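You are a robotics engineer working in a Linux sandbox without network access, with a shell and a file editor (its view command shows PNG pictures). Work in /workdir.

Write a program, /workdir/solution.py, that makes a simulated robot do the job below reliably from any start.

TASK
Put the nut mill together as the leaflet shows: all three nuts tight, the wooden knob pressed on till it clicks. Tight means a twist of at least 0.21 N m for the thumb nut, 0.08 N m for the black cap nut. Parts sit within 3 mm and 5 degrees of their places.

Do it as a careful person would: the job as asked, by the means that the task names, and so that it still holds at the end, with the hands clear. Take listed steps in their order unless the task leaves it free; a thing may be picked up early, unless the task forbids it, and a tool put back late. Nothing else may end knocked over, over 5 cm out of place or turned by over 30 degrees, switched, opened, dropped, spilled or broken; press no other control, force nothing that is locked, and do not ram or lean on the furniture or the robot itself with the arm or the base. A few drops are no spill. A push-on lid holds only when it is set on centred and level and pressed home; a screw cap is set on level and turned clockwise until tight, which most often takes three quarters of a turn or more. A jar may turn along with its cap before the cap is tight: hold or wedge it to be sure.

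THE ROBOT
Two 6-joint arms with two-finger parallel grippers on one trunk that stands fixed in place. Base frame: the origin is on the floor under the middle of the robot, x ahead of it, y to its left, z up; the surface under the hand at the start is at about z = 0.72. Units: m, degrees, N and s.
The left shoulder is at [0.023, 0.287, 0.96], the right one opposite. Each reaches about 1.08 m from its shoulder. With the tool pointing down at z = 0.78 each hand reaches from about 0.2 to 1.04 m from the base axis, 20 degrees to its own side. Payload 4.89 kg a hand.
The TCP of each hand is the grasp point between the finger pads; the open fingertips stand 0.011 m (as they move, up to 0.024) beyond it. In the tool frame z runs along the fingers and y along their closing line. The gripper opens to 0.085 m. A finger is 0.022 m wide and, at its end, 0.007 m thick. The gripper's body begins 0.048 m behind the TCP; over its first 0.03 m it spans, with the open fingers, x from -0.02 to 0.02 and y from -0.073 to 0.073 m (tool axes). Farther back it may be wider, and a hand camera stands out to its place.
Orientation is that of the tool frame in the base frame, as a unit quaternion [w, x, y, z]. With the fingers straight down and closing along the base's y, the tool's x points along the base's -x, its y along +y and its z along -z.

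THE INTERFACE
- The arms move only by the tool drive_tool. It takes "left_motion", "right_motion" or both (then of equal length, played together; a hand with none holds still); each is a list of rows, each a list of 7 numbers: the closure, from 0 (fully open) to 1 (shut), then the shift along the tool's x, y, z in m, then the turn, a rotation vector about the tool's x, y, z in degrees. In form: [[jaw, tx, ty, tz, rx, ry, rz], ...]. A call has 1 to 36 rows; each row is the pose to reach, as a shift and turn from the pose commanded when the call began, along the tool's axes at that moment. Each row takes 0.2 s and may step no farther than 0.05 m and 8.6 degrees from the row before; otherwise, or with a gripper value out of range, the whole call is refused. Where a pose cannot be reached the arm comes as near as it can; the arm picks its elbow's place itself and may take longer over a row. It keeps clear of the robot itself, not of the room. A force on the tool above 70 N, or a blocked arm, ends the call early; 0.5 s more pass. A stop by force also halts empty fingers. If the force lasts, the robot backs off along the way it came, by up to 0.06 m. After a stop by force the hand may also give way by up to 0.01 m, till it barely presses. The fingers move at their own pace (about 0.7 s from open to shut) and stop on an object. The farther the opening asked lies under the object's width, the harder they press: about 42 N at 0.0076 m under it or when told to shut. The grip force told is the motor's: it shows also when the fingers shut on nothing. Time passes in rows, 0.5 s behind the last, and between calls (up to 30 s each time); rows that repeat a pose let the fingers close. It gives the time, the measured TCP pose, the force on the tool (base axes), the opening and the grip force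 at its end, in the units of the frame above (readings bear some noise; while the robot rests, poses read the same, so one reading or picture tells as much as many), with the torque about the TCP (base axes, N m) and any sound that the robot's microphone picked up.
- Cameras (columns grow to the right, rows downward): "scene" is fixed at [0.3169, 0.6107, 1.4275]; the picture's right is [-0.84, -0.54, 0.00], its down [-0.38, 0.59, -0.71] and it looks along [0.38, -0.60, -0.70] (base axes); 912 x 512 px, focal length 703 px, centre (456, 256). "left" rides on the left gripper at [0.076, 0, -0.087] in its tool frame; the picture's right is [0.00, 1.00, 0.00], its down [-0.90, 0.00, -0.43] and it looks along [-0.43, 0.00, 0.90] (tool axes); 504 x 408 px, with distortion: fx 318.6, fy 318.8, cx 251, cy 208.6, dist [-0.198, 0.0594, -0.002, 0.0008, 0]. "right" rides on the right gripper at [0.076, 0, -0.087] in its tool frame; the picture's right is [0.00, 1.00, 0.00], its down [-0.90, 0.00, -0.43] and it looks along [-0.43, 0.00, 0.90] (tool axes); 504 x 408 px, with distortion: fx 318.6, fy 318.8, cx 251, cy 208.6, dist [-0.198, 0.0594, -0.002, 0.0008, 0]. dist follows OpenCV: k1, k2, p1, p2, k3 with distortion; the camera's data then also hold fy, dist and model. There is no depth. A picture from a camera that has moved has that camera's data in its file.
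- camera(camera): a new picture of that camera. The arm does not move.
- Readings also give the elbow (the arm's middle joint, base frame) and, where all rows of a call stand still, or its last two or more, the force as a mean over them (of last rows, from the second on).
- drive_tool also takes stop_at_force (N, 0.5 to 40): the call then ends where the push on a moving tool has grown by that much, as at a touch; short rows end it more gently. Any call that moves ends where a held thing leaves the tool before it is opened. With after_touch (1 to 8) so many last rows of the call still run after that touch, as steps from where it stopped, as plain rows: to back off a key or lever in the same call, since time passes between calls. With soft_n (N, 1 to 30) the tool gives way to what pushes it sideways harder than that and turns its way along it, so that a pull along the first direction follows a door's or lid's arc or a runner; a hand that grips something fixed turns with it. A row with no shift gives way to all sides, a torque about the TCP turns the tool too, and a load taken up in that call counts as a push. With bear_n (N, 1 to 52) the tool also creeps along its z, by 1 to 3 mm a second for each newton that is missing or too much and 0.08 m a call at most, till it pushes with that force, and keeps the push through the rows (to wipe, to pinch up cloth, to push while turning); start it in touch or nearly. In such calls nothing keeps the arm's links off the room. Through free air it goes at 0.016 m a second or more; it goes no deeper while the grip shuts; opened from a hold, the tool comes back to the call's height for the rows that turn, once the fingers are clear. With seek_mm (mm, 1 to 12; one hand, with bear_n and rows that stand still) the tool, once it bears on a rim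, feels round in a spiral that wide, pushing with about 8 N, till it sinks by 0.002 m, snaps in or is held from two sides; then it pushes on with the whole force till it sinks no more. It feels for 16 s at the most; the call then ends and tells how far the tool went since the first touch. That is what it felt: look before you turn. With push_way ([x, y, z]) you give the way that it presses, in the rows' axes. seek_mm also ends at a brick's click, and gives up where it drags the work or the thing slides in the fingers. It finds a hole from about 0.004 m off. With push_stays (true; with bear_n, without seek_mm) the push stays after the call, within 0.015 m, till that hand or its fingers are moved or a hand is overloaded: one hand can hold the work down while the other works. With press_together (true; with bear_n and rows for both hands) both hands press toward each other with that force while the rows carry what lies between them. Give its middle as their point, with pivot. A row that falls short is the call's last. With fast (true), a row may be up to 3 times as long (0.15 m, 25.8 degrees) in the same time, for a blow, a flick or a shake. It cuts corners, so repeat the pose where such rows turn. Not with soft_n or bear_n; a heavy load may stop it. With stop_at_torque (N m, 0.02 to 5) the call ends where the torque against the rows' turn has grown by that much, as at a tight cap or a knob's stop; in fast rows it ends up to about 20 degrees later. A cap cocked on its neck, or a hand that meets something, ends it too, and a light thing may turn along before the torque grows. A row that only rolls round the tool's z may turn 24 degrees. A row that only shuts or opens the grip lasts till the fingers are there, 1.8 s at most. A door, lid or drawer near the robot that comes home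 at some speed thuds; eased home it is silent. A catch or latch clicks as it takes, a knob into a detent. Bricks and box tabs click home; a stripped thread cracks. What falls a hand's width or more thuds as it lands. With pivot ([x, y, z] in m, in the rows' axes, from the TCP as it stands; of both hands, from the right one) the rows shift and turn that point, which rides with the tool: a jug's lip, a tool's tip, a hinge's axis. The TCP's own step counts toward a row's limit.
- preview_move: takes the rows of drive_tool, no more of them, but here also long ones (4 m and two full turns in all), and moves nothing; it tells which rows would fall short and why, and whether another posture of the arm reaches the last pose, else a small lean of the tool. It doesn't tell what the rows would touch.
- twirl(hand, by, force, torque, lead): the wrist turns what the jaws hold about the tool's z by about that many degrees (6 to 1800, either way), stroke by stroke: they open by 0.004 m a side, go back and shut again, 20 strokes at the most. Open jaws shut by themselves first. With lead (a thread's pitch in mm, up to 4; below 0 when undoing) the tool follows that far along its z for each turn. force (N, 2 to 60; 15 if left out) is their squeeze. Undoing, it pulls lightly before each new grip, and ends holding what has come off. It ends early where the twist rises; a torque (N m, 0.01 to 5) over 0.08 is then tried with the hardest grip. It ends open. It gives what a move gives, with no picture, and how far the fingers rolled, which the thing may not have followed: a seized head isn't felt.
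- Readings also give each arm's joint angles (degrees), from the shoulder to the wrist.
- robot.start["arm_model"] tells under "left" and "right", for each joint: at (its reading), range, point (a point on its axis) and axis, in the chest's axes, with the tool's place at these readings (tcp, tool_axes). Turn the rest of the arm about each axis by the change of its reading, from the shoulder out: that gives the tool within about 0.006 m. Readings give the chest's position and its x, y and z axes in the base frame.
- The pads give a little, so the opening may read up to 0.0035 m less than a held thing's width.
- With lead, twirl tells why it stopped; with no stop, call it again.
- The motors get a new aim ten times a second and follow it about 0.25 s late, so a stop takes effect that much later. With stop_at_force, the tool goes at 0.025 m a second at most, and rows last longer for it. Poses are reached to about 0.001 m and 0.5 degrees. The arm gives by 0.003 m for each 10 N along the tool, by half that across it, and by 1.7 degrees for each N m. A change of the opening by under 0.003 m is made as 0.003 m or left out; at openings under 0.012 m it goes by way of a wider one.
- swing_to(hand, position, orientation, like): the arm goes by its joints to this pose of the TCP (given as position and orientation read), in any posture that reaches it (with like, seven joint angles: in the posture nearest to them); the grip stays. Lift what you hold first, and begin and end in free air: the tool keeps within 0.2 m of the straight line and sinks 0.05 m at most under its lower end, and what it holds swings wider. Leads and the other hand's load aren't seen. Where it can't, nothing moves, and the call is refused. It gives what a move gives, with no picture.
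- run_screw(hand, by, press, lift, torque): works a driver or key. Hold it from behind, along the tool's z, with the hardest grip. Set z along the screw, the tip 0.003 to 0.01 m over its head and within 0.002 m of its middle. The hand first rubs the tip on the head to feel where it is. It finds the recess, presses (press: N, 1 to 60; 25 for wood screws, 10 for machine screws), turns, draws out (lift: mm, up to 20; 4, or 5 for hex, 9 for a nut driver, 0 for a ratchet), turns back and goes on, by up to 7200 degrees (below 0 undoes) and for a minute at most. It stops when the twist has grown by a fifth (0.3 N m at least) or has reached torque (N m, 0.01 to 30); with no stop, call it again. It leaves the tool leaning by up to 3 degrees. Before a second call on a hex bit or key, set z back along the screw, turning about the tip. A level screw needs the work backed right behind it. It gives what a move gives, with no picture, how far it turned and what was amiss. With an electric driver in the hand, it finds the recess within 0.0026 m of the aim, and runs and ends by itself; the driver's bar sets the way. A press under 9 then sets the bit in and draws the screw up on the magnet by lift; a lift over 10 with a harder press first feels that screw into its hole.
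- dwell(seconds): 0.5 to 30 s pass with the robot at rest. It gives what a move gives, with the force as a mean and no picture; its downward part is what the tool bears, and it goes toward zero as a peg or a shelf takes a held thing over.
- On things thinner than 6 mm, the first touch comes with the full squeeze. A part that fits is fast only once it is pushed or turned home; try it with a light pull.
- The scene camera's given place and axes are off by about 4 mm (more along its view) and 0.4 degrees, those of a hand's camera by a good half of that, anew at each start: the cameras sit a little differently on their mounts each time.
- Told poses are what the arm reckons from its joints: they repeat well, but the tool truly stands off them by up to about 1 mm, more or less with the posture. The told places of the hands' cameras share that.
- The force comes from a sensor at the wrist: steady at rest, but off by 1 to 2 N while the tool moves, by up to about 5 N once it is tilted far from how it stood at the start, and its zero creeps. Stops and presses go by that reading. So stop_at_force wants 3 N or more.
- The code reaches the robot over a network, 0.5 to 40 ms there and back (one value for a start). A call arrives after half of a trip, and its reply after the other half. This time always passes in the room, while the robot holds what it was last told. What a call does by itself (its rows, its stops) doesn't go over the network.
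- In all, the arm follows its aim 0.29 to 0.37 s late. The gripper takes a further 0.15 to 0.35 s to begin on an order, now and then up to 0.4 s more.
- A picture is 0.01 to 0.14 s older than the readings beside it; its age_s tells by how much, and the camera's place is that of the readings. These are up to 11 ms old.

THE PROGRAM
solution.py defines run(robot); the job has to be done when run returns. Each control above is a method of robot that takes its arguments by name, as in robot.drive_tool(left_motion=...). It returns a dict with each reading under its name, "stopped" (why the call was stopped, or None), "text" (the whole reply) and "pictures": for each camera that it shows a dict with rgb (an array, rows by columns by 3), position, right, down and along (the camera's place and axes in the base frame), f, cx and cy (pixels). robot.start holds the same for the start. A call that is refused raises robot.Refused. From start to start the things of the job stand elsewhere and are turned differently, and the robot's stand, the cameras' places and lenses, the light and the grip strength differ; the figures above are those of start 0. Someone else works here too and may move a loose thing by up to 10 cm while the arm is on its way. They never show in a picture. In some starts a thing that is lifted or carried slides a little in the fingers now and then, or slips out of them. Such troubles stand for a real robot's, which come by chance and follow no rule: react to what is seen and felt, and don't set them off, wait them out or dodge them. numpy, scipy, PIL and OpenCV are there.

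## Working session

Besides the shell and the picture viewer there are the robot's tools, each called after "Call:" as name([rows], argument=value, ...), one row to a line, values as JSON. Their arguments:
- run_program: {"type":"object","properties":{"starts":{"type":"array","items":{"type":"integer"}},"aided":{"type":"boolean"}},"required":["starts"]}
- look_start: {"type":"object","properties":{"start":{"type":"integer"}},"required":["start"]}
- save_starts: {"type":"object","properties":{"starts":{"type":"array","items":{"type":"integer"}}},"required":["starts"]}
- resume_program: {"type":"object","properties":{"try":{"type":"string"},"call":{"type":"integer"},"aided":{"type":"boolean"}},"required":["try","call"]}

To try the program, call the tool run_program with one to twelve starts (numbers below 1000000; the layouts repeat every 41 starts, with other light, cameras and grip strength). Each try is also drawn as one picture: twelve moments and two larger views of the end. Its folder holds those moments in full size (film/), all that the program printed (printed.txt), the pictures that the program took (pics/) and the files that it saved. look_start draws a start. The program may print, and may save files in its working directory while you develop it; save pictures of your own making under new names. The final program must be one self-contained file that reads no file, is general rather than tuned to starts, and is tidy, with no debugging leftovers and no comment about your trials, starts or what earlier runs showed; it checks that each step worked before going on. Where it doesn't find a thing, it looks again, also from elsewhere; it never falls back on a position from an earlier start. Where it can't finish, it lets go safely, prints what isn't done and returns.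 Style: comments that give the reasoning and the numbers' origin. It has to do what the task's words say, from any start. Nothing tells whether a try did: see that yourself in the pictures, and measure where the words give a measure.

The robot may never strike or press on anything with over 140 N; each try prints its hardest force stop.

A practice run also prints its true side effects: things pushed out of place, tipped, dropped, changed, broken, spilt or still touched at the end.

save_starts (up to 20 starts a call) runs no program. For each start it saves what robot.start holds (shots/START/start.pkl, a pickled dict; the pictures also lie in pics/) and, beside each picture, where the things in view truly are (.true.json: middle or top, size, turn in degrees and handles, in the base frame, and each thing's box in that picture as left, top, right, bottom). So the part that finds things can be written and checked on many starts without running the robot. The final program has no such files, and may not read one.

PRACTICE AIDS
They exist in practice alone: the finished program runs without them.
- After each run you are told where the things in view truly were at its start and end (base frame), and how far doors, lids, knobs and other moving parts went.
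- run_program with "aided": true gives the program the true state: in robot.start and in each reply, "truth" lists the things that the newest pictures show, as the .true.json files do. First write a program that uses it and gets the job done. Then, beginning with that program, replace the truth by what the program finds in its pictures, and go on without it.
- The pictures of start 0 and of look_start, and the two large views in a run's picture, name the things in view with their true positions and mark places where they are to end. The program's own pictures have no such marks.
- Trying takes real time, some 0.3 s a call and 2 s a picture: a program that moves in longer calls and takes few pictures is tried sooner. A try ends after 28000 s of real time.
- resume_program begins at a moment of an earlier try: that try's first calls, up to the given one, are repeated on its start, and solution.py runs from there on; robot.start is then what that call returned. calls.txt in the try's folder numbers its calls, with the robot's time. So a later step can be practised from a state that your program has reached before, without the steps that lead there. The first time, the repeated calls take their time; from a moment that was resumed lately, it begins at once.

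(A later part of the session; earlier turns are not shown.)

```bash
cd /workdir && cat src/40_arms.py src/50_room.py src/60_grips.py
```

```text
# ---------------------------------------------------------------- the arms

DOWN = turn(Y, 180)  # fingers straight down, closing along the base's y

# Link lengths as they follow from the joint axes in robot.start["arm_model"]; the left arm mirrors the right.
SHOULDER = np.array([0.06, -0.42, 0.96])
UPPER_ARM, FOREARM, WRIST_ASIDE, WRIST_AHEAD, WRIST_TO_TCP = 0.425, 0.392, 0.134, 0.1, 0.242


def posture(side, poses):
    """For each tool pose: the degrees that the tightest joint has left (below 0: out of reach), and
    points along the forearm and the wrist."""
    mirror = np.array([1, -1 if side == "left" else 1, 1])
    poses = np.reshape(poses, (-1, 4, 4))
    tool_x, tool_z = poses[:, :3, 0] * mirror, poses[:, :3, 2] * mirror
    wrist = poses[:, :3, 3] * mirror - WRIST_TO_TCP * tool_z - SHOULDER
    pan = np.arctan2(wrist[:, 1], wrist[:, 0]) - np.arcsin(WRIST_ASIDE / np.maximum(np.hypot(*wrist.T[:2]), 0.2))
    out = np.c_[np.cos(pan), np.sin(pan), 0 * pan]
    aside = np.cross(Z, out)
    ahead = unit(np.cross(tool_z, aside))
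    knuckle = wrist - WRIST_AHEAD * ahead
    end = knuckle - WRIST_ASIDE * aside
    cosine = (np.sum(end ** 2, 1) - UPPER_ARM ** 2 - FOREARM ** 2) / (2 * UPPER_ARM * FOREARM)
    bend = np.arccos(np.clip(cosine, -1, 1))
    lift = np.arctan2(np.sum(end * out, 1), end[:, 2]) - np.arctan2(FOREARM * np.sin(bend), UPPER_ARM + FOREARM * np.cos(bend))
    pitch = np.degrees(lift + bend - np.arctan2(np.sum(ahead * out, 1), ahead[:, 2])) + 90
    yaw = np.degrees(np.arccos(np.clip(np.sum(tool_z * aside, 1), -1, 1)))
    roll = np.degrees(np.arctan2(np.sum(np.cross(-ahead, tool_x) * tool_z, 1), -np.sum(ahead * tool_x, 1)))
    # The arm is kept from its singular postures: a straight elbow, and a wrist that lines up with it.
    room = np.min([np.degrees(bend) - 8, 150 - np.degrees(bend), 65 - abs(yaw - 90), 168 - abs(roll),
                   125 - abs(wrap(pitch - 100))], axis=0)
    elbow = UPPER_ARM * (np.sin(lift)[:, None] * out + np.cos(lift)[:, None] * Z)
    links = [wrist, knuckle, (knuckle + end) / 2, end] + [end + share * (elbow - end) for share in (0.15, 0.3, 0.45, 0.6)]
    return room, (np.stack(links, 1) + SHOULDER) * mirror


def glide(a, b, long_way=False, step=0.04, degrees=7.5):
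    """Poses from a to b in steps that one row may take: lean and roll change evenly, the TCP goes straight."""
    leans = [swing(-Z, pose[:3, 2]) for pose in (a, b)]
    start, end = (heading(inverse(lean) @ pose @ DOWN) for lean, pose in zip(leans, (a, b)))
    roll = wrap(end - start)
    roll -= 360 * np.sign(roll) * long_way
    leans = np.array([unscrew(lean) for lean in leans])
    turned = abs(roll) + 1.1 * np.degrees(np.linalg.norm(leans[1] - leans[0]))
    count = max(1, int(np.ceil(max(np.linalg.norm(b[:3, 3] - a[:3, 3]) / step, turned / degrees))))
    return [frame(a[:3, 3] + share * (b[:3, 3] - a[:3, 3])) @ screw(leans[0] + share * (leans[1] - leans[0]))
            @ turn(Z, start + share * roll) @ DOWN for share in np.arange(1, count + 1) / count]


class Arm:
    """One arm with its gripper and camera. `load` is the thing that it holds, at its pose in the tool's frame."""

    def __init__(self, robot, side):
        self.robot, self.side = robot, side
        self.readings = robot.start
        self.aim = self.pose       # the pose last commanded: rows count from it
        self.opening = FULL_GAP    # the opening last asked for
        self.mount, self.gain = NOMINAL_MOUNT.copy(), np.ones(3)  # the camera's place and colour balance
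        self.load = self.grip = None
        self.sounds = ""

    def read(self, name):
        return np.array(self.readings[f"{self.side}_{name}"], float)

    @property
    def pose(self):
        return frame(self.read("position"), Rotation.from_quat(np.roll(self.read("orientation"), -1)).as_matrix())

    @property
    def gap(self):
        return float(self.read("finger_gap"))

    @property
    def force(self):
        return self.read("contact_force")

    def reaches(self, poses):
        return posture(self.side, poses)[0].min() > 0

    def take_reply(self, reply, trust):
        """Moves the estimate of the commanded pose toward the reading, by the share `trust`."""
        self.readings = reply
        self.sounds += str(reply.get("heard", ""))
        self.aim = self.aim @ screw(trust * unscrew(inverse(self.aim) @ self.pose))
        return reply["stopped"]

    def drive(self, poses, **options):
        """Runs through poses, one a row. Gives the reason if the move was stopped."""
        poses, stopped = list(poses), None
        while poses and not stopped:
            rows = []
            # A rotation vector is unambiguous only up to half a turn.
            while poses and len(rows) < 36 and (not rows or apart(self.aim, poses[0])[1] < 170):
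                last = poses.pop(0)
                step = unscrew(inverse(self.aim) @ last)
                rows.append([1 - self.opening / FULL_GAP, *step[:3], *np.degrees(step[3:])])
            reply = self.robot.drive_tool(**{f"{self.side}_motion": np.round(rows, 6).tolist()}, **options)
            self.aim = last
            stopped = reply["stopped"] or next((key for key in reply if "out of reach" in key), None)
            # A move that stops or feels its own way leaves the command where the tool is. In free air
            # the reading mends what error is left from that; in touch it would only add the arm's give.
            felt = stopped or "bear_n" in options or "soft_n" in options
            self.take_reply(reply, 1.0 if felt else 0.0 if options else 0.5)
        return stopped

    def move(self, pose, step=0.04, **options):
        return self.drive(glide(self.aim, pose, step=step), **options)

    def set_jaws(self, opening):
        self.opening = float(np.clip(opening, 0, FULL_GAP))
        self.drive([self.aim])

    def press(self, way, force, rows, **options):
        """Pushes along a direction of the base frame with this force."""
        self.drive([self.aim] * rows, bear_n=force, push_way=(way @ self.aim[:3, :3]).round(4).tolist(), **options)

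    def twist(self, point):
        """The torque on the tool about the vertical through a point."""
        return (self.read("moment") + np.cross(self.pose[:3, 3] - point, self.force))[2]

    def look(self):
        return View(self.robot.camera(camera=self.side)["pictures"][self.side], self.pose, self.mount, self.gain, self.gap)


# ---------------------------------------------------------------- keeping clear of things

@functools.cache
def hand_balls(gap_mm):
    """The gripper with its camera as balls (x, y, z, radius) in the tool's frame; the pads are bare points."""
    finger = finger_shape(gap_mm)
    rims = finger.edges[finger.sharp(finger.edges), :3]
    from_tip = fingertip(gap_mm * MM) - finger.skin[:, 2], fingertip(gap_mm * MM) - rims[:, 2]
    pads = np.vstack([rims[from_tip[1] < 30 * MM], thinned(finger.skin[from_tip[0] < 30 * MM], 7 * MM)])
    links = thinned(finger.skin[from_tip[0] >= 30 * MM], 12 * MM)
    side = np.vstack([np.c_[pads, np.zeros(len(pads))], np.c_[links, np.full(len(links), 3 * MM)]])
    body = [(0, 0, z, 45) for z in range(-130, -300, -25)] + [(81, 0, -99, 31), (53, 0, -112, 24), (-43, 0, -102, 28)]
    return np.vstack([side, side * (1, -1, 1, 1), np.array(body) * MM])


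def placed(poses, balls):
    """Balls at one pose, or at each of many."""
    centres = balls[:, :3] @ np.swapaxes(poses[..., :3, :3], -1, -2) + poses[..., None, :3, 3]
    return np.concatenate([centres, np.broadcast_to(balls[:, 3:], centres.shape[:-1] + (1,))], -1)


def skin_balls(thing):
    return np.c_[apply(thing.pose, thing.shape.sparse_skin), np.zeros(len(thing.shape.sparse_skin))]


def arm_balls(side, poses, gap, load=None, stride=1):
    """What the hand holds, the hand, the wrist and the forearm as balls in the base frame."""
    own = hand_balls(round(gap / MM))[::stride]
    links = posture(side, poses)[1].reshape(np.shape(poses)[:-2] + (-1, 3))
    return np.concatenate([placed(poses, np.vstack([skin_balls(load), own]) if load else own),
                           np.concatenate([links, np.full(links.shape[:-1] + (1,), 0.062)], -1)], -2)


def clearance(balls, things, enough=0.02, table=TABLE_Z):
    """The least distance of each set of balls from the table and the things; more than `enough` isn't told apart."""
    flat = balls.reshape(-1, 4)
    gaps = np.minimum(enough, flat[:, 2] - flat[:, 3] - table)
    for thing in things:
        low, high = thing.shape.bounds
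        corners = apply(thing.pose, list(itertools.product(*zip(low, high))))
        near = np.flatnonzero(flat[:, 2] - flat[:, 3] < corners[:, 2].max() + enough)
        for k in (0, 1):
            reach = flat[near, 3] + enough
            near = near[(flat[near, k] + reach > corners[:, k].min()) & (flat[near, k] - reach < corners[:, k].max())]
        if len(near):
            gaps[near] = np.minimum(gaps[near], thing.distance(flat[near, :3]) - flat[near, 3])
    return gaps.reshape(balls.shape[:-1]).min(-1)


def gap_between(balls, others):
    """Roughly how far two arms' balls stay apart; the many small ones are thinned out."""
    ours, theirs = (np.concatenate([b[..., :-18:12, :], b[..., -18:, :]], -2).reshape(-1, 4) for b in (balls, others))
    return np.min(cdist(ours[:, :3], theirs[:, :3]) - ours[:, 3:] - theirs[:, 3])


TRAVEL_HEIGHT = TABLE_Z + 0.075  # over any loose part, even one that someone has moved


def route(side, start, goal, gap, load, things, other):
    """The rows of the lowest way (up, across, down) that is in reach and clear of everything, or None.

    other: the balls of the other arm."""
    home = SHOULDER * (1, -1 if side == "left" else 1, 1)
    ends = np.array([start, goal])
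    tight = clearance(arm_balls(side, ends, gap, load), things)
    if tight[1] < 0:
        return None

    def raised(pose, height, inward):
        pull = unit((home - pose[:3, 3]) * (1, 1, 0)) * inward
        return shift(pull[0], pull[1], max(0, height - pose[2, 3])) @ pose

    def clear(rows):
        # 15 mm cover the corners that the lagging arm cuts; near its ends the way may be as tight as they are.
        poses = np.array(rows + [a @ screw(unscrew(inverse(a) @ b) / 2) for a, b in zip([start] + rows, rows)])
        away = np.array([np.linalg.norm(poses[:, :2, 3] - end[:2, 3], axis=1) + MM * turned_from(poses, end) for end in ends])
        room = np.minimum(15 * MM, np.min(tight[:, None] - 1.5 * MM + 0.5 * away, axis=0))
        balls = arm_balls(side, poses, gap, load)
        return (np.all(clearance(balls, things) >= room) and gap_between(balls, other) > 10 * MM
                and np.all(balls[away.min(0) > 0.04, :, 2] > TRAVEL_HEIGHT))

    for inward, height in itertools.product((0, 0.04, 0.1), np.arange(min(start[2, 3], goal[2, 3]), 1.12, 0.025)):
        corners = [raised(start, height, inward), raised(goal, height, inward)]
        for long_way in (False, True):
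            up, across, down = glide(start, corners[0]), glide(*corners, long_way), glide(corners[1], goal)
            if posture(side, up + across + down)[0].min() > 0:
                if clear(up + across + down):
                    # A corner is held for one more row, so that the arm catches up before it turns off.
                    return up + up[-1:] * (len(up) > 1) + across + across[-1:] * (len(down) > 1) + down
                break
    return None


def turned_from(poses, pose):
    """The angles (degrees) between many orientations and one."""
    return np.degrees(np.arccos(np.clip((np.einsum("...ij,ij->...", poses[..., :3, :3], pose[:3, :3]) - 1) / 2, -1, 1)))


def between(a, b, step):
    """Poses from a to b, at most `step` apart."""
    change = unscrew(inverse(a) @ b)
    count = max(1, int(np.ceil(max(np.linalg.norm(change[:3]) / step, np.degrees(np.linalg.norm(change[3:])) / 5))))
    return [a @ screw(change * share) for share in np.arange(1, count + 1) / count]


def leaning(tools):
    """How far (degrees) tool poses lean from pointing straight down."""
    return np.degrees(np.arccos(np.clip(-tools[..., 2, 2], -1, 1)))


def camera_axes(azimuth, slant, roll):
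    """The axes of a camera that stands off the vertical by `slant`, toward `azimuth`, and looks back at the origin."""
    return turn(Z, azimuth) @ turn(Y, slant) @ turn(Z, roll - azimuth) @ frame(axes=np.array([Y, X, -Z]).T)


VIEW_AXES = np.array([camera_axes(azimuth, slant, roll) for slant in (0, 14, 27, 40)
                      for azimuth in range(0, 360, 30 if slant else 360) for roll in range(0, 360, 20)])


def viewpoints(arm, target, distance):
    """All tool poses in reach from which the camera looks at the target, with the camera's pose for each."""
    cameras = VIEW_AXES.copy()
    cameras[:, :3, 3] = target - distance * cameras[:, :3, 2]
    tools = cameras @ inverse(arm.mount)
    usable = (posture(arm.side, tools)[0] > 8) & (leaning(tools) < 55)
    return tools[usable], cameras[usable]


# ---------------------------------------------------------------- choosing a grip

# Two opposite faces that the pads can press on. `at` has its y along the closing line; `patch` is the
# rectangle (x0, x1, z0, z1) that they may touch and `aims` the spots (x, z) in it to aim for, in mm.
Pinch = collections.namedtuple("Pinch", "at width patch aims cost")


def across(width, bottom, top, spin=0):
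    """A pinch across a round part, where the pads touch it along a line."""
    return Pinch(turn(Z, spin), width, (0, 0, bottom, top), [(0, (bottom + top) / 2)], 0)


def end_to_end(height, radius):
    return Pinch(shift(z=height / 2 * MM) @ turn(X, 90), height, (-radius, radius, -radius, radius), [(0, 0), (0, radius / 2)], 1.5)


LOOSE = 5  # a grip of this cost carries a part, but doesn't hold it against a push

PINCHES = {
    DRAWER: [Pinch(shift(y=-58.2 * MM), 8, (-50, 50, 10, 45), [(x, 38) for x in (-28, 0, 28)], 0)]
    + [Pinch(turn(Z, spin) @ shift(y=43 * MM), 4, (-50, 50, 10, 40), [(x, 33) for x in (-36, 0, 36)], 1) for spin in (90, -90)],
    RING: [across(58, 12, 22.3, spin) for spin in range(0, 180, 18)],
    HOPPER: [Pinch(shift(y=48.5 * MM), 4.4, (-10, 10, 42, 52), [(0, 47)], 0)],
    SHAFT: [Pinch(np.eye(4), 12, (0, 0, 42, 116), [(0, z) for z in range(60, 111, 10)], 0)],
    BRIDGE: [Pinch(np.eye(4), 32, (-68, 68, 0, 8), [(x, 4) for x in (-36, -18, 0, 18, 36)], 0)],
    NUT: [across(29.6, 4.2, 15), end_to_end(15, 7)],
    BUSH: [across(27.4, 7.4, 17.4), end_to_end(17.4, 7)],
    COLLAR: [across(24, 0, 12), end_to_end(12, 9)],
    CRANK: [Pinch(np.eye(4), 28 - max(0, x - 11) * 8 / 85, (0, 85, 0, 12), [(x, 6)], 0) for x in (12, 24, 36, 48, 60)]
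    + [Pinch(shift(85 * MM) @ turn(Z, spin), 7.8, (0, 0, 12, 27), [(0, 21)], LOOSE) for spin in range(0, 180, 30)],
    CAP: [across(29.5, 0, 13), end_to_end(21, 7)],
    KNOB: [across(28.2, 21, 31), end_to_end(36.1, 7)],
}
# Where the long parts balance: the farther from there they are held, the more they twist in the grip.
BALANCE = {SHAFT: (0, 0, 50), CRANK: (40, 0, 6)}

# The tool's pose in the part's frame, the gap when it holds, and the opening to come and go with.
Grip = collections.namedtuple("Grip", "cost pose width opening")


@functools.cache
def grips(shape):
    """All ways to hold a shape, the firmest first."""
    found, itself = [], [Thing(shape, np.eye(4))]
    balance = np.array(BALANCE[shape]) * MM if shape in BALANCE else shape.middle
    for pinch in PINCHES[shape]:
        x0, x1, z0, z1 = pinch.patch
        patch = np.array([(x, 0, z) for x in np.arange(x0, x1 + 0.1) for z in np.arange(z0, z1 + 0.1)]) * MM
        width, tip = pinch.width * MM, fingertip(pinch.width * MM)
        if shape.folds == 0 and x0 == x1:
            ways = [(lean, 0) for lean in range(-165, 181, 15)]
        else:
            ways = itertools.product(range(-60, 61, 15) if pinch.at[2, 2] else (0,), (0, 180))
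        tools, costs = [], []
        for (lean, flip), (x, z), aside, deep in itertools.product(ways, pinch.aims, (-6, 0, 6), (1, 3, 4.5, 6, 9, 12)):
            tool = (shift(x * MM, 0, z * MM) @ turn(Y, lean) @ turn(Z, flip) @ DOWN @ shift(-aside * MM, 0, deep * MM - tip))
            touch = apply(inverse(tool), patch)
            touch = touch[(abs(touch[:, 0]) < 10.5 * MM) & (touch[:, 2] < tip - 0.4 * MM)]
            spread = np.linalg.norm(np.ptp(touch, axis=0)) / MM if len(touch) else 0
            if spread >= 5:
                centre = touch.mean(0)
                lever = np.linalg.norm(apply(pinch.at @ tool, centre) - balance)
                # Firm: a long contact, well up the pad and in its middle, near the point of balance.
                costs.append(pinch.cost + max(0, 11 - spread) / 4 + max(0, 6 - (tip - centre[2]) / MM) / 5
                             + (centre[0] / (10 * MM)) ** 2 + lever / 0.06 + min(abs(lean), 90) / 120)
                tools.append(pinch.at @ tool)
        tools = np.array(tools)
        # Nothing else of the part may be in the fingers' way as they come and as they close.
        shut = clearance(placed(tools, hand_balls(round(pinch.width + 1.5))), itself, 3 * MM, -np.inf) > 0
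        for spare, cost in ((12, 0), (6, 0.7)):
            opening = max(14, round(pinch.width + spare))
            free = [clearance(placed(tools @ shift(z=-back), hand_balls(opening)), itself, 3 * MM, -np.inf) > 1.5 * MM
                    for back in (0, 0.015)]
            found += [Grip(costs[k] + cost, tools[k], width, opening * MM) for k in np.flatnonzero(shut & free[0] & free[1])]
    return sorted(found, key=lambda grip: grip.cost)


def alike(shape, pose):
    """All poses (of a round shape: every 15 degrees) in which the shape fills the same space."""
    if shape.folds == 0 and abs(pose[2, 2]) < 0.999:  # start with its y level, as fingers close best
        pose = pose @ turn(Z, np.degrees(np.arctan2(pose[2, 1], pose[2, 0])))
    poses = [pose @ turn(Z, spin) for spin in np.arange(0, 360, 360 / (shape.folds or 24))]
    if shape is COLLAR:
        poses += [pose @ about(shape.middle, turn(Y, 180)) for pose in poses]
    return np.array(poses)


def strain(side, tools, gaps, things):
    """For each tool pose: how awkward it is (lean, joints near their ends, little room), or infinity."""
    shape, tools = tools.shape[:-2], tools.reshape(-1, 4, 4)
    room, lean = posture(side, tools)[0], leaning(tools)
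    cost = np.where((room > 4) & (lean < 63), 0.5 * (lean / 45) ** 2 + np.maximum(0, 16 - room) / 16, np.inf)
    free = np.full(len(tools), 5 * MM)
    # A few of the hand's balls rule out most poses; only the rest are tried with all of them.
    for stride, gap in [(9, gaps[0])] + [(1, gap) for gap in gaps]:
        live = np.flatnonzero(np.isfinite(cost) & (free > TOUCHING))
        for some in np.array_split(live, 1 + len(live) // (200 * stride)) if len(live) else ():
            free[some] = np.minimum(free[some], clearance(arm_balls(side, tools[some], gap, stride=stride), things, 5 * MM))
    return np.where(free > TOUCHING, cost + (5 * MM - free) / (6 * MM), np.inf).reshape(shape)


TOUCHING = 1.2 * MM  # the tool stands off its told pose by about 1 mm
STANDOFF = shift(z=-0.06)  # from so far back along the fingers the camera sees the part beyond them


class Station:
    """A place where a part is taken or left, and what is in the way there.

    ways: for each way in which the part may stand there, the poses that lead to it; the last is the place itself."""

    def __init__(self, ways, things):
        self.ways, self.things, self.known = ways, things, {}

    def strains(self, arm, choice):
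        """For each grip and each way: the strain on this arm."""
        def gaps(grip):
            return grip.opening, grip.width

        new = sorted((grip for grip in choice if (arm, id(grip)) not in self.known), key=gaps)
        for both, group in itertools.groupby(new, gaps):
            group = list(group)
            tools = self.ways @ np.array([grip.pose for grip in group])[:, None, None]
            costs = strain(arm.side, tools, both, self.things).max(2)
            costs[posture(arm.side, tools[:, :, -1] @ STANDOFF)[0].reshape(costs.shape) < 2] = np.inf
            self.known.update({(arm, id(grip)): cost for grip, cost in zip(group, costs)})
        return [self.known[arm, id(grip)] for grip in choice]


def station_at(shape, pose, things):
    return Station(alike(shape, pose)[:, None], things)


# `start` is the pose in which the part is taken, `way` the poses that lead to its goal.
Plan = collections.namedtuple("Plan", "cost arm grip start way")


def plans(arms, choice, source, goal):
    """Ways to bring a part from one station to another with one of these grips, about in the order of their cost."""
    queue, count = [], itertools.count()
    for first in range(0, len(choice), 40):
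        for arm in arms:
            batch = choice[first:first + 40]
            for station in sorted((source, goal), key=lambda station: -len(station.known)):
                batch = [grip for grip, cost in zip(batch, station.strains(arm, batch)) if np.isfinite(cost.min())]
            for grip, take, leave in zip(batch, source.strains(arm, batch), goal.strains(arm, batch)):
                for k in np.argsort(take)[:3]:
                    tool = source.ways[k, -1] @ grip.pose
                    roll = turned_from(goal.ways[:, -1] @ grip.pose, tool) + turned_from(arm.aim, tool)
                    total = grip.cost + take[k] + leave + roll / 900
                    if np.isfinite(total.min()):
                        plan = Plan(total.min(), arm, grip, source.ways[k, -1], goal.ways[np.argmin(total)])
                        heapq.heappush(queue, (plan.cost, next(count), plan))
        while queue and (first + 40 >= len(choice) or queue[0][0] < choice[first + 40].cost + 1.2):
            yield heapq.heappop(queue)[2]
```

```bash
cd /workdir && cat src/70_bench.py src/80_handling.py
```

```text
# ---------------------------------------------------------------- the bench: moving about and looking

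class Trouble(Exception):
    """A step did not work out."""


PARKED = {"right": frame((0.42, -0.45, 1.0)) @ DOWN, "left": frame((0.42, 0.45, 1.0)) @ DOWN}

# The leaflet and other people's things stand round the work. The hands keep out of that space as a whole.
CLUTTER = Shape("clutter", [box(0, 600, -900, 900, 0, 80)], 60)
LEAFLET = Shape("leaflet", [box(0, 600, -900, 900, 0, 350)], 60)

# Each board lies on one side of the mill. Big parts are looked for first: they hide the small ones.
KITS = {"right": (RIGHT_BOARD, -0.28, (BRIDGE, CRANK, BUSH, COLLAR, NUT, NUT, CAP, KNOB)),
        "left": (LEFT_BOARD, 0.28, (HOPPER, DRAWER, RING, SHAFT))}
SOCKET = shift(-16 * MM, -66.3 * MM, BOARD_TOP)  # where the shaft can stand on its board

# Six views (azimuth, slant, roll, distance) that see a board from all sides and with the camera rolled all
# ways: only then can the camera's place on the tool be told from the board's place on the table.
OVERVIEW = ((90, 14, 0, 0.36), (180, 27, -40, 0.36), (-90, 27, -100, 0.33), (0, 14, -40, 0.33),
            (-90, 14, 60, 0.35), (150, 27, 120, 0.33))


def like(axes):
    """Rates cameras by how far they are turned from these axes."""
    return lambda cameras: turned_from(cameras, axes)


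def aslant(direction, angle):
    """Rates cameras by how far they are from looking at this angle to a direction."""
    return lambda cameras: abs(np.degrees(np.arccos(np.clip(cameras[:, :3, 2] @ direction, -1, 1))) - angle)


class Bench:
    """Both arms, and what is known of the things on the table."""

    def __init__(self, robot):
        self.arms = [Arm(robot, "right"), Arm(robot, "left")]
        self.things, self.mill, self.leaflet = [], None, []
        self.mounted = []  # the parts that sit in the mill
        self.held = None   # the part that is in a hand
        self.busy = None   # the arm that has to stay where it is

    def part(self, shape, index=0):
        return [thing for thing in self.things if thing.shape is shape][index]

    def besides(self, *these):
        return [thing for thing in self.things if thing not in these and thing is not self.held]

    def loose(self, *but):
        return [thing for thing in self.besides(*but, *self.mounted) if thing.shape not in FIXTURES]

    def obstacles(self, *but):
        fences = list(self.leaflet)
        if len(self.things) > 2:
            spread = np.vstack([skin_balls(thing) for thing in self.things])
            x, y = self.mill.middle[:2]
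            far, left, right = spread[:, 0].max(), max(spread[:, 1].max(), y + 0.44), min(spread[:, 1].min(), y - 0.44)
            fences += [Thing(CLUTTER, shift(*at, TABLE_Z) @ turn(Z, facing))
                       for at, facing in (((far + 0.05, y), 0), ((x, left + 0.07), 90), ((x, right - 0.07), -90))]
        return self.besides(*but) + fences

    # Only one arm is over the table at a time, unless the other is `busy` there.

    def other(self, arm):
        return self.arms[arm is self.arms[0]]

    def way(self, arm, start, goal, gap, load, things):
        other = self.other(arm)
        there = other.aim if other is self.busy or goal is PARKED[arm.side] else PARKED[other.side]
        return route(arm.side, start, goal, gap, load, things, arm_balls(other.side, there, other.gap))

    def try_to_go(self, arm, pose, opening=None):
        """Moves through free air if there is a way. Empty jaws narrow as it sets out and widen when it is there."""
        gap = arm.gap if opening is None else min(arm.gap, opening)
        rows = self.way(arm, arm.aim, pose, gap, arm.load, self.obstacles())
        if rows:
            if pose is not PARKED[arm.side] and self.other(arm) is not self.busy:
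                self.park(self.other(arm))
            arm.opening = arm.opening if opening is None else min(arm.opening, opening)
            stopped = arm.drive(rows)
            if stopped:
                raise Trouble(f"the {arm.side} hand didn't get through: {stopped}")
            if opening is not None and abs(arm.gap - opening) > 2 * MM:
                arm.set_jaws(opening)
        return bool(rows)

    def go(self, arm, pose, opening=None):
        if not self.try_to_go(arm, pose, opening):
            raise Trouble(f"the {arm.side} hand has no clear way")

    def park(self, arm):
        if apart(arm.aim, PARKED[arm.side])[0] > 5 * MM:
            self.go(arm, PARKED[arm.side])

    def nearer_arm(self, point):
        return self.arms[int(point[1] > self.mill.middle[1] + 0.07)]

    def look_at(self, arm, target, distance, rate):
        """A picture of the target from the best rated viewpoint that the arm can get to."""
        tools, cameras = viewpoints(arm, target, distance)
        hidden = ~in_sight(cameras[:, :3, 3], target, [self.mill] if self.mill else [])
        things = self.obstacles()
        order = np.argsort(rate(cameras) + 0.1 * turned_from(tools, arm.aim) + 60 * hidden)[:400]
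        roomy = (k for k in order if clearance(arm_balls(arm.side, tools[k], FULL_GAP), things) > 15 * MM)
        for k in itertools.islice(roomy, 15):
            if self.try_to_go(arm, tools[k], FULL_GAP):
                return arm.look()
        raise Trouble("there is no place to look from")

    def overview(self, arm, x, y):
        mirror = 1 if arm.side == "right" else -1
        return [self.look_at(arm, np.array([x, y, TABLE_Z + 0.01]), distance, like(camera_axes(mirror * azimuth, slant, mirror * roll)))
                for azimuth, slant, roll, distance in OVERVIEW]

    # The mill.

    def move_mill(self, pose):
        change = pose @ inverse(self.mill.pose)
        for thing in [self.mill] + self.mounted:
            thing.pose = change @ thing.pose

    def mill_views(self, arm):
        """Pictures of the mill's front and back, as nearly as the arm can."""
        sides = [apply(frame(axes=self.mill.pose[:3, :3]), unit((0, y, -1.2))) for y in (1, -1)]
        return [self.look_at(arm, self.mill.middle, 0.3, aslant(ray, 0)) for ray in sides]

    def find_mill(self):
        """Searches the stretch of table that both arms can reach. Gives the right hand's close pictures of the mill."""
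        for side, x, y in ((0, 0.76, -0.08), (1, 0.76, 0.05), (0, 0.7, -0.25), (0, 0.85, -0.05)):
            view = self.look_at(self.arms[side], np.array([x, y, TABLE_Z + 0.04]), 0.42, like(camera_axes(180, 14, 0)))
            found = Search([view], (x - 0.23, y - 0.23), (x + 0.23, y + 0.23), []).find(MILL)
            if found.score > DOUBTFUL:
                break
        else:
            raise Trouble("the mill body is not to be seen")
        if self.mill:
            self.move_mill(found.pose @ turn(Z, 180 * (apart(found.pose, self.mill.pose)[1] > 90)))
        else:
            self.mill, self.leaflet = found, [Thing(LEAFLET, shift(found.middle[0] + 0.28, found.middle[1], TABLE_Z))]
            self.things.append(found)
        views = self.mill_views(self.arms[0])
        self.move_mill(fit(MILL, self.mill.pose, views, (5, 5, 5, 0.01, 0.01, 3), self.mounted)[0])
        return views

    def refit_mill(self, view, *screens):
        """Corrects the mill's place as this hand sees it; pushes shift the mill a little."""
        pose, score = fit(MILL, self.mill.pose, [view], (2, 2, 0.3, 0.01, 0.01, 1), self.mounted + list(screens))
        if score < 0.15:
            raise Trouble("the mill body isn't where it was")
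        self.move_mill(pose)

    def check_mill(self):
        try:
            self.refit_mill(self.look_at(self.arms[0], self.mill.middle, 0.33, aslant(-Z, 27)))
        except Trouble:
            self.find_mill()

    # The parts.

    def survey(self):
        """Finds the mill, the boards and the parts, and learns where each camera sits and how it shows colours."""
        self.things, self.mill, self.leaflet = [], None, []
        for arm in self.arms:
            close = self.mill_views(arm) if self.mill else self.find_mill()
            self.survey_side(arm, close)

    def survey_side(self, arm, close):
        shape, aside, parts = KITS[arm.side]
        centre = self.mill.middle[:2] + (-0.01, aside)
        views = self.overview(arm, *centre)
        board = Search(views, centre - 0.12, centre + 0.12, [self.mill]).find(shape)
        if board.score < 0.1:
            raise Trouble(f"the {shape.name} is not to be seen")
        calibrate(arm.mount, [board, self.mill], views + close)
        face(board, views, [self.mill])
        balance(arm.gain, board, views + close)
        if arm is self.arms[0]:
            face_mill(self.mill, views + close)
        self.things.append(board)
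        search = Search(views, board.middle[:2] - (0.2, 0.22), board.middle[:2] + (0.2, 0.22), [self.mill, board])
        for part in parts:
            self.things.append(search.find(part, [board.pose @ SOCKET] if part is SHAFT else []))
            search.known.append(self.things[-1])

    def look_closely(self, part):
        """Fits the part to two close pictures, 45 degrees apart. Tells whether it is there."""
        shape, middle, known = part.shape, part.middle, self.besides(part)
        arm, distance = self.nearer_arm(middle), 0.16 + 1.2 * shape.radius
        first = self.look_at(arm, middle, distance, aslant(-Z, 27))
        views = [first, self.look_at(arm, middle, distance, aslant(first.pose[:3, 2], 45))]
        found = settle(shape, [part.pose], views, known)
        if shape.radius < 0.025:  # from afar, a small part looks much the same any way up
            turned = settle(shape, frame(middle) @ stances(shape) @ frame(-shape.middle), views, known)
            found = max(found, turned, key=lambda thing: thing.score)
        if found.score < SURE:
            nearby = Search(views, middle[:2] - 0.06, middle[:2] + 0.06, known).find(shape, places=2)
            found = max(found, nearby, key=lambda thing: thing.score)
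        part.pose, part.score = found.pose, found.score
        return found.score > DOUBTFUL

    def locate(self, part):
        """Finds a part anew: where it was last seen, then round there, then on both sides of the mill."""
        if part.score > 0.1 and self.look_closely(part):
            return
        for x, y in [part.middle[:2]] + [self.mill.middle[:2] + (0, aside) for aside in (-0.28, 0.28, 0)]:
            views = self.overview(self.nearer_arm((x, y)), x, y)
            found = Search(views, (x - 0.21, y - 0.21), (x + 0.21, y + 0.21), self.besides(part)).find(part.shape)
            if found.score > 0.1:
                part.pose = found.pose
                if self.look_closely(part):
                    return
        part.score = 0.0
        raise Trouble(f"the {part.shape.name} is not to be seen")


# ---------------------------------------------------------------- taking parts and putting them down

def workable(bench, part, plan):
    """Whether the arm has a clear way for every leg of the plan."""
    arm, grip, things = plan.arm, plan.grip, bench.obstacles(part)
    take, leave = plan.start @ grip.pose, plan.way @ grip.pose
    straight = between(take, take @ STANDOFF, 0.01) + between(leave[-1], leave[-1] @ STANDOFF, 0.01)
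    straight += [pose for a, b in zip(leave, leave[1:]) for pose in between(a, b, 0.01)]
    above = leave[0] if len(leave) > 1 else shift(z=0.025) @ leave[0]
    return (arm.reaches(straight) and clearance(arm_balls(arm.side, np.array(straight), grip.opening), things).min() > MM
            and bench.way(arm, take, above, grip.width, Thing(part.shape, inverse(grip.pose)), things)
            and bench.way(arm, arm.aim, take @ STANDOFF, grip.opening, None, things + [part]))


def first_workable(bench, part, choice, source, goal):
    return next((plan for plan in itertools.islice(plans(bench.arms, choice, source, goal), 30)
                 if workable(bench, part, plan)), None)


def holds(arm, width):
    """Whether the jaws have shut on something this wide; the pads give by up to 3.5 mm."""
    return max(MM, width - 4 * MM) < arm.gap < width + 3 * MM


def close_in(arm, tool):
    """Moves the open jaws round something, and stops if a finger lands on anything."""
    arm.move(tool, step=5 * MM, stop_at_force=8)
    if apart(arm.pose, tool)[0] > 3 * MM:
        raise Trouble("a finger met something")


def refit_load(arm, view, slack):
    """Corrects the held part's pose from the hand's own picture.

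    One picture can't tell a shift along the tool's x from one along its z, so `slack` says which is likely.
    Only if that fits badly has the part slid or swung between the pads."""
    shape, expected = arm.load.shape, view.tool @ arm.load.pose
    pads = view.tool @ shift(z=fingertip(arm.gap) - 5 * MM)
    wobble = 2 if shape.radius > 0.045 else 0.05  # a small part is too short to show a slight tilt
    pose, score = fit(shape, expected, [view], (*slack, wobble, wobble, wobble), at=pads)
    swung = [pads @ shift(z=deeper) @ turn(Y, angle) @ inverse(pads) @ expected
             for deeper in (0, 5 * MM) for angle in range(-40, 41, 5)]
    slid, better = fit(shape, nudged(shape, swung, [view])[0], [view], (2, 1, 2, 1, 8, 1), at=pads)
    if max(score, better) > 0.15:
        arm.load.pose = inverse(view.tool) @ (slid if better > 1.3 * score + 0.03 else pose)


def pick(bench, part, plan):
    arm, grip = plan.arm, plan.grip
    bench.go(arm, plan.start @ grip.pose @ STANDOFF, grip.opening)
    # A last look, since someone may have moved the part. Until it is in the hand it counts as lost.
    others, view = bench.besides(part), arm.look()
    part.pose, score = fit(part.shape, plan.start, [view], (1, 1, 0.05, 0.05, 0.05, 0.05), others)
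    part.score = 0.0
    if score < 0.15 or colour_match(part, [view], others) < 0.15:
        raise Trouble(f"the {part.shape.name} isn't where it was")
    close_in(arm, part.pose @ grip.pose)
    arm.set_jaws(0)
    if not holds(arm, grip.width):
        raise Trouble(f"the jaws missed the {part.shape.name}")
    bench.held, part.score = part, score
    arm.load, arm.grip = Thing(part.shape, inverse(arm.pose) @ part.pose), grip
    refit_load(arm, arm.look(), (1.5, 1, 0.03))


def carry(bench, arm, pose):
    """Brings the held part to this pose."""
    bench.go(arm, pose @ inverse(arm.load.pose))
    if not holds(arm, arm.grip.width):
        raise Trouble(f"the {arm.load.shape.name} slipped out")


def back_off(arm):
    """Draws the fingers straight back, as far as the arm can."""
    arm.drive(itertools.takewhile(arm.reaches, between(arm.aim, arm.aim @ STANDOFF, 0.015)))


def let_go(bench, arm):
    bench.held.pose = arm.pose @ arm.load.pose
    arm.set_jaws(arm.grip.opening)
    bench.held = arm.load = None
    back_off(arm)


def put_down(bench, arm, pose):
    carry(bench, arm, shift(z=0.025) @ pose)
    arm.move(shift(z=-3 * MM) @ pose @ inverse(arm.load.pose), step=3 * MM, stop_at_force=5)
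    let_go(bench, arm)


def recover(bench):
    """After trouble: puts a held part back where it was taken, and frees both hands."""
    for arm in sorted(bench.arms, key=lambda arm: arm is bench.busy):
        if arm.load and holds(arm, arm.grip.width):
            with contextlib.suppress(Trouble):
                put_down(bench, arm, bench.held.pose)
        if arm.load:
            # It has fallen, or has no way back and is set down on whatever is below.
            if holds(arm, arm.grip.width):
                arm.move(shift(z=TABLE_Z - arm.aim[2, 3]) @ arm.aim, step=5 * MM, stop_at_force=5)
            part = bench.held
            let_go(bench, arm)
            part.pose[2, 3], part.score = TABLE_Z, 0.0
        elif apart(arm.aim, PARKED[arm.side])[0] > 5 * MM:
            if arm.opening < arm.gap - MM:
                arm.set_jaws(arm.gap + 8 * MM)
            back_off(arm)
        if bench.busy:
            bench.park(arm)
    bench.busy = None


# ---------------------------------------------------------------- making room, and changing the grip

# How far its axis leans when a round part lies on its side, from its taper.
LYING = {SHAFT: 96, KNOB: 85, BUSH: 90, COLLAR: 90, NUT: 90, CAP: 90}


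def resting_places(bench, part, keep_out):
    """Poses in which the part can rest on a board with room round it: upright ones first, then by their room."""
    shape, skin = part.shape, skin_balls(Thing(part.shape, np.eye(4)))
    upright = [turn(Z, yaw) for yaw in range(0, 360 // (shape.folds or 360), 30) if shape is not SHAFT]
    lying = [turn(Z, toward) @ turn(Y, LYING[shape]) for toward in range(0, 360, 30) if shape in LYING]
    grid = np.array([shift(x * MM, y * MM, BOARD_TOP) for x in range(-120, 121, 20) for y in range(-80, 81, 20)])
    others, found = bench.besides(part) + keep_out, []
    for board, stance in itertools.product(bench.besides(bench.mill, *bench.loose(), *bench.mounted), upright + lying):
        stance = frame(-np.r_[apply(stance, shape.middle)[:2], np.min(shape.skin @ stance[2, :3])]) @ stance
        feet = placed(grid @ stance, skin[apply(stance, skin[:, :3])[:, 2] < 4 * MM])
        poses = board.pose @ grid[np.all(abs(feet[..., :2]) < (0.14, 0.095), (1, 2))] @ stance
        # Lifted a little, it is clear of the board unless one of the board's pegs is in its way.
        poses = poses[clearance(placed(shift(z=6 * MM) @ poses, skin), [board], 6 * MM) > 5 * MM]
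        room = clearance(placed(poses, skin[::3]), [thing for thing in others if thing is not board], 0.05, -np.inf)
        merit = room - 0.08 * np.hypot(poses[:, 0, 3] - 0.5, poses[:, 1, 3])  # near the robot, both arms can lean any way
        found += [(abs(stance[2, 2]) < 0.5, -merit[k], poses[k]) for k in np.argsort(-merit) if room[k] > 0.012][:1]
    return [pose for *_, pose in sorted(found, key=lambda place: place[:2])]


def firm_grips(shape):
    return [grip for grip in grips(shape) if grip.cost < LOOSE]


def set_aside(bench, part, source, goal=None, keep_out=()):
    """Moves a part to a free place: if possible, one from where it can be taken to the goal. Tells whether it did."""
    choice, options = grips(part.shape), []
    for pose in resting_places(bench, part, list(keep_out)):
        place = station_at(part.shape, pose, source.things)
        there = next(plans(bench.arms, choice, source, place), None)
        if there:
            onward = next(plans(bench.arms, firm_grips(part.shape), place, goal), None) if goal else there
            options.append((there.cost + (onward.cost if onward else 100), place))
        if sum(cost < 100 for cost, _ in options) >= 4:
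            break
    for _, place in sorted(options, key=lambda option: option[0]):
        plan = first_workable(bench, part, choice, source, place)
        if plan:
            pick(bench, part, plan)
            put_down(bench, plan.arm, plan.way[-1])
            return True
    return False


def clear_away(bench, part, keep_out):
    bench.locate(part)
    if not set_aside(bench, part, station_at(part.shape, part.pose, bench.obstacles(part)), keep_out=keep_out):
        raise Trouble(f"the {part.shape.name} is in the way and can't be moved")


def take(bench, part, ways, keep_out=()):
    """Takes a part with a grip that can bring it along one of the ways. Gives the plan.

    If no grip suits both ends, the part is first set down some other way; if there is no room for the
    fingers, its nearest neighbour is moved."""
    for _ in range(4):
        things = bench.obstacles(part)
        source, goal = station_at(part.shape, part.pose, things), Station(ways, things)
        plan = first_workable(bench, part, firm_grips(part.shape), source, goal)
        if plan:
            pick(bench, part, plan)
            return plan
        if not set_aside(bench, part, source, goal, keep_out):
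            if not bench.loose(part):
                break
            nearest = min(bench.loose(part), key=lambda thing: thing.distance(skin_balls(part)[:, :3]).min())
            clear_away(bench, nearest, keep_out)
        bench.locate(part)
    raise Trouble(f"no grip suits the {part.shape.name}")


# ---------------------------------------------------------------- putting parts in

SHAFT_SEAT, SHAFT_TOP = 61, 201  # mm above the mill's underside


def shaft_lean(bench, view, held):
    """How far the shaft's top stands off the mill's axis: its foot has play in the cup."""
    shaft, upright = bench.part(SHAFT), bench.mill.pose @ shift(z=SHAFT_SEAT * MM)
    screens = [bench.mill, held] + [part for part in bench.mounted if part is not shaft]
    pose, score = fit(SHAFT, upright, [view], (0.01, 0.01, 0.01, 1, 1, 0.01), screens, (5, 3, 1.5, 0.9, 0.6), upright)
    shaft.pose = pose if score > 0.15 else upright
    return (shaft.axis - upright[:3, 2]) * (SHAFT_TOP - SHAFT_SEAT) * MM


def slide(arm, poses, slack):
    """Moves the held part through the poses by feel. Tells whether it got within `slack` of the last one;
    if not, it is back at the first."""
    way, to_tool = unit(poses[-1][:3, 3] - poses[-2][:3, 3]), inverse(arm.load.pose)
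    rows = np.array(poses + [frame(2 * MM * way) @ poses[-1]]) @ to_tool  # 2 mm more, to be sure of the seat

    def short():
        return (rows[-2, :3, 3] - arm.pose[:3, 3]) @ way

    def nearest():
        return np.argmin(np.linalg.norm(rows[:, :3, 3] - arm.pose[:3, 3], axis=1))

    arm.drive(glide(arm.aim, rows[0], step=4 * MM) + list(rows[1:]), stop_at_force=8)
    for _ in range(3):
        before = short()
        if before < slack or not holds(arm, arm.grip.width):
            break
        arm.press(way, 8, 3, seek_mm=3)
        if short() > before - 1.5 * MM:
            break
        # It has sunk into something: the rest of the way lies as far aside as the feeling led.
        aside = arm.pose[:3, 3] - rows[nearest(), :3, 3]
        rows = frame(aside - way * (aside @ way)) @ rows
        arm.drive(rows[min(nearest() + 1, len(rows) - 1):], stop_at_force=8)
    if not holds(arm, arm.grip.width):
        raise Trouble(f"the {arm.load.shape.name} slipped out")
    if short() < slack:
        return True
    arm.drive(rows[nearest()::-2])
    return False


def insert(bench, arm, host, way, slack):
    """Brings the held part along a way that is given in the host's frame."""
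    # A part with a key or two holes is tried a little turned, by 1 mm at its ends, if it doesn't go in.
    for skew in np.array([0, 1, -1]) * np.degrees(MM / arm.load.shape.radius):
        carry(bench, arm, host.pose @ way[0])
        view = arm.look()
        refit_load(arm, view, (0.3, 0.5, 1.5))
        held = Thing(arm.load.shape, view.tool @ arm.load.pose)
        bench.refit_mill(view, held)
        if host is not bench.mill:
            refit_crank(bench, view, held)
        corners = host.pose @ way @ turn(Z, skew)
        poses = [pose for a, b in zip(corners, corners[1:]) for pose in between(a, b, 3 * MM)]
        if held.shape in (BRIDGE, BUSH, COLLAR, CRANK, CAP):
            # It is threaded on where the shaft's top is, and pulls the shaft upright over the next 28 mm.
            lean, top = shaft_lean(bench, view, held), bench.mill.pose[2, 3] + SHAFT_TOP * MM
            poses = [frame(lean * np.clip((pose[2, 3] - top + 0.028) / 0.02, 0, 1)) @ pose for pose in poses]
        if slide(arm, poses, slack):
            return
    raise Trouble(f"the {arm.load.shape.name} doesn't go in")


def refit_crank(bench, view, *screens):
    """Corrects the crank's pose: it turns with the shaft, and sags until the cap nut is tight."""
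    crank = bench.part(CRANK)
    screens = [part for part in bench.mounted if part not in (crank, bench.part(SHAFT))] + list(screens)
    crank.pose, score = fit(CRANK, crank.pose, [view], (0.5, 0.5, 0.05, 0.3, 0.3, 5), screens, at=crank.pose)
    if score < 0.15:
        raise Trouble("the crank isn't where it was")


def height_above(bench, part, seat, view):
    """How far (m) the picture shows the part above its seat, or None if it doesn't show it there."""
    pose, score = fit(part.shape, seat, [view], (0.3, 0.3, 5, 3, 3, 1), bench.besides(part), at=seat)
    return pose[2, 3] - seat[2, 3] if score > 0.15 else None


def mount(bench, part, seat, mouth, slack=4.5, x=0, host=None):
    """Lowers a part onto its seat in the host (the mill, unless given), and checks that it sits there.

    seat, mouth: how high (mm) its underside is when it sits and when it first meets something.
    slack: from within so many mm it drops into place by itself, so the fingers needn't fit in all the way."""
    host = host or bench.mill
    if part in bench.mounted:
        return
    bench.locate(part)
    off = apply(inverse(host.pose), part.pose[:3, 3]) / MM - (x, 0, seat)
    if np.linalg.norm(off[:2]) > 3 or abs(off[2]) > 2.5:
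        # 24 mm above the mouth, the camera still sees under the part.
        way = np.array([shift(x * MM, 0, z * MM) for z in (mouth + 24, mouth + 6, seat)])
        spins = 4 if part.shape is CRANK else part.shape.folds or 24
        ends = np.array([way[0], shift(z=(slack - 1) * MM) @ way[-1]])
        plan = take(bench, part, np.array([host.pose @ ends @ turn(Z, 360 * k / spins) for k in range(spins)]))
        way = way @ frame(axes=(inverse(host.pose) @ plan.way[-1])[:3, :3])
        insert(bench, plan.arm, host, way, slack * MM)
        let_go(bench, plan.arm)
        height = height_above(bench, part, host.pose @ way[-1], plan.arm.look())
        if height is None or height > slack * MM:
            raise Trouble(f"the {part.shape.name} doesn't sit right")
        part.pose = host.pose @ way[-1]
    bench.mounted.append(part)
```

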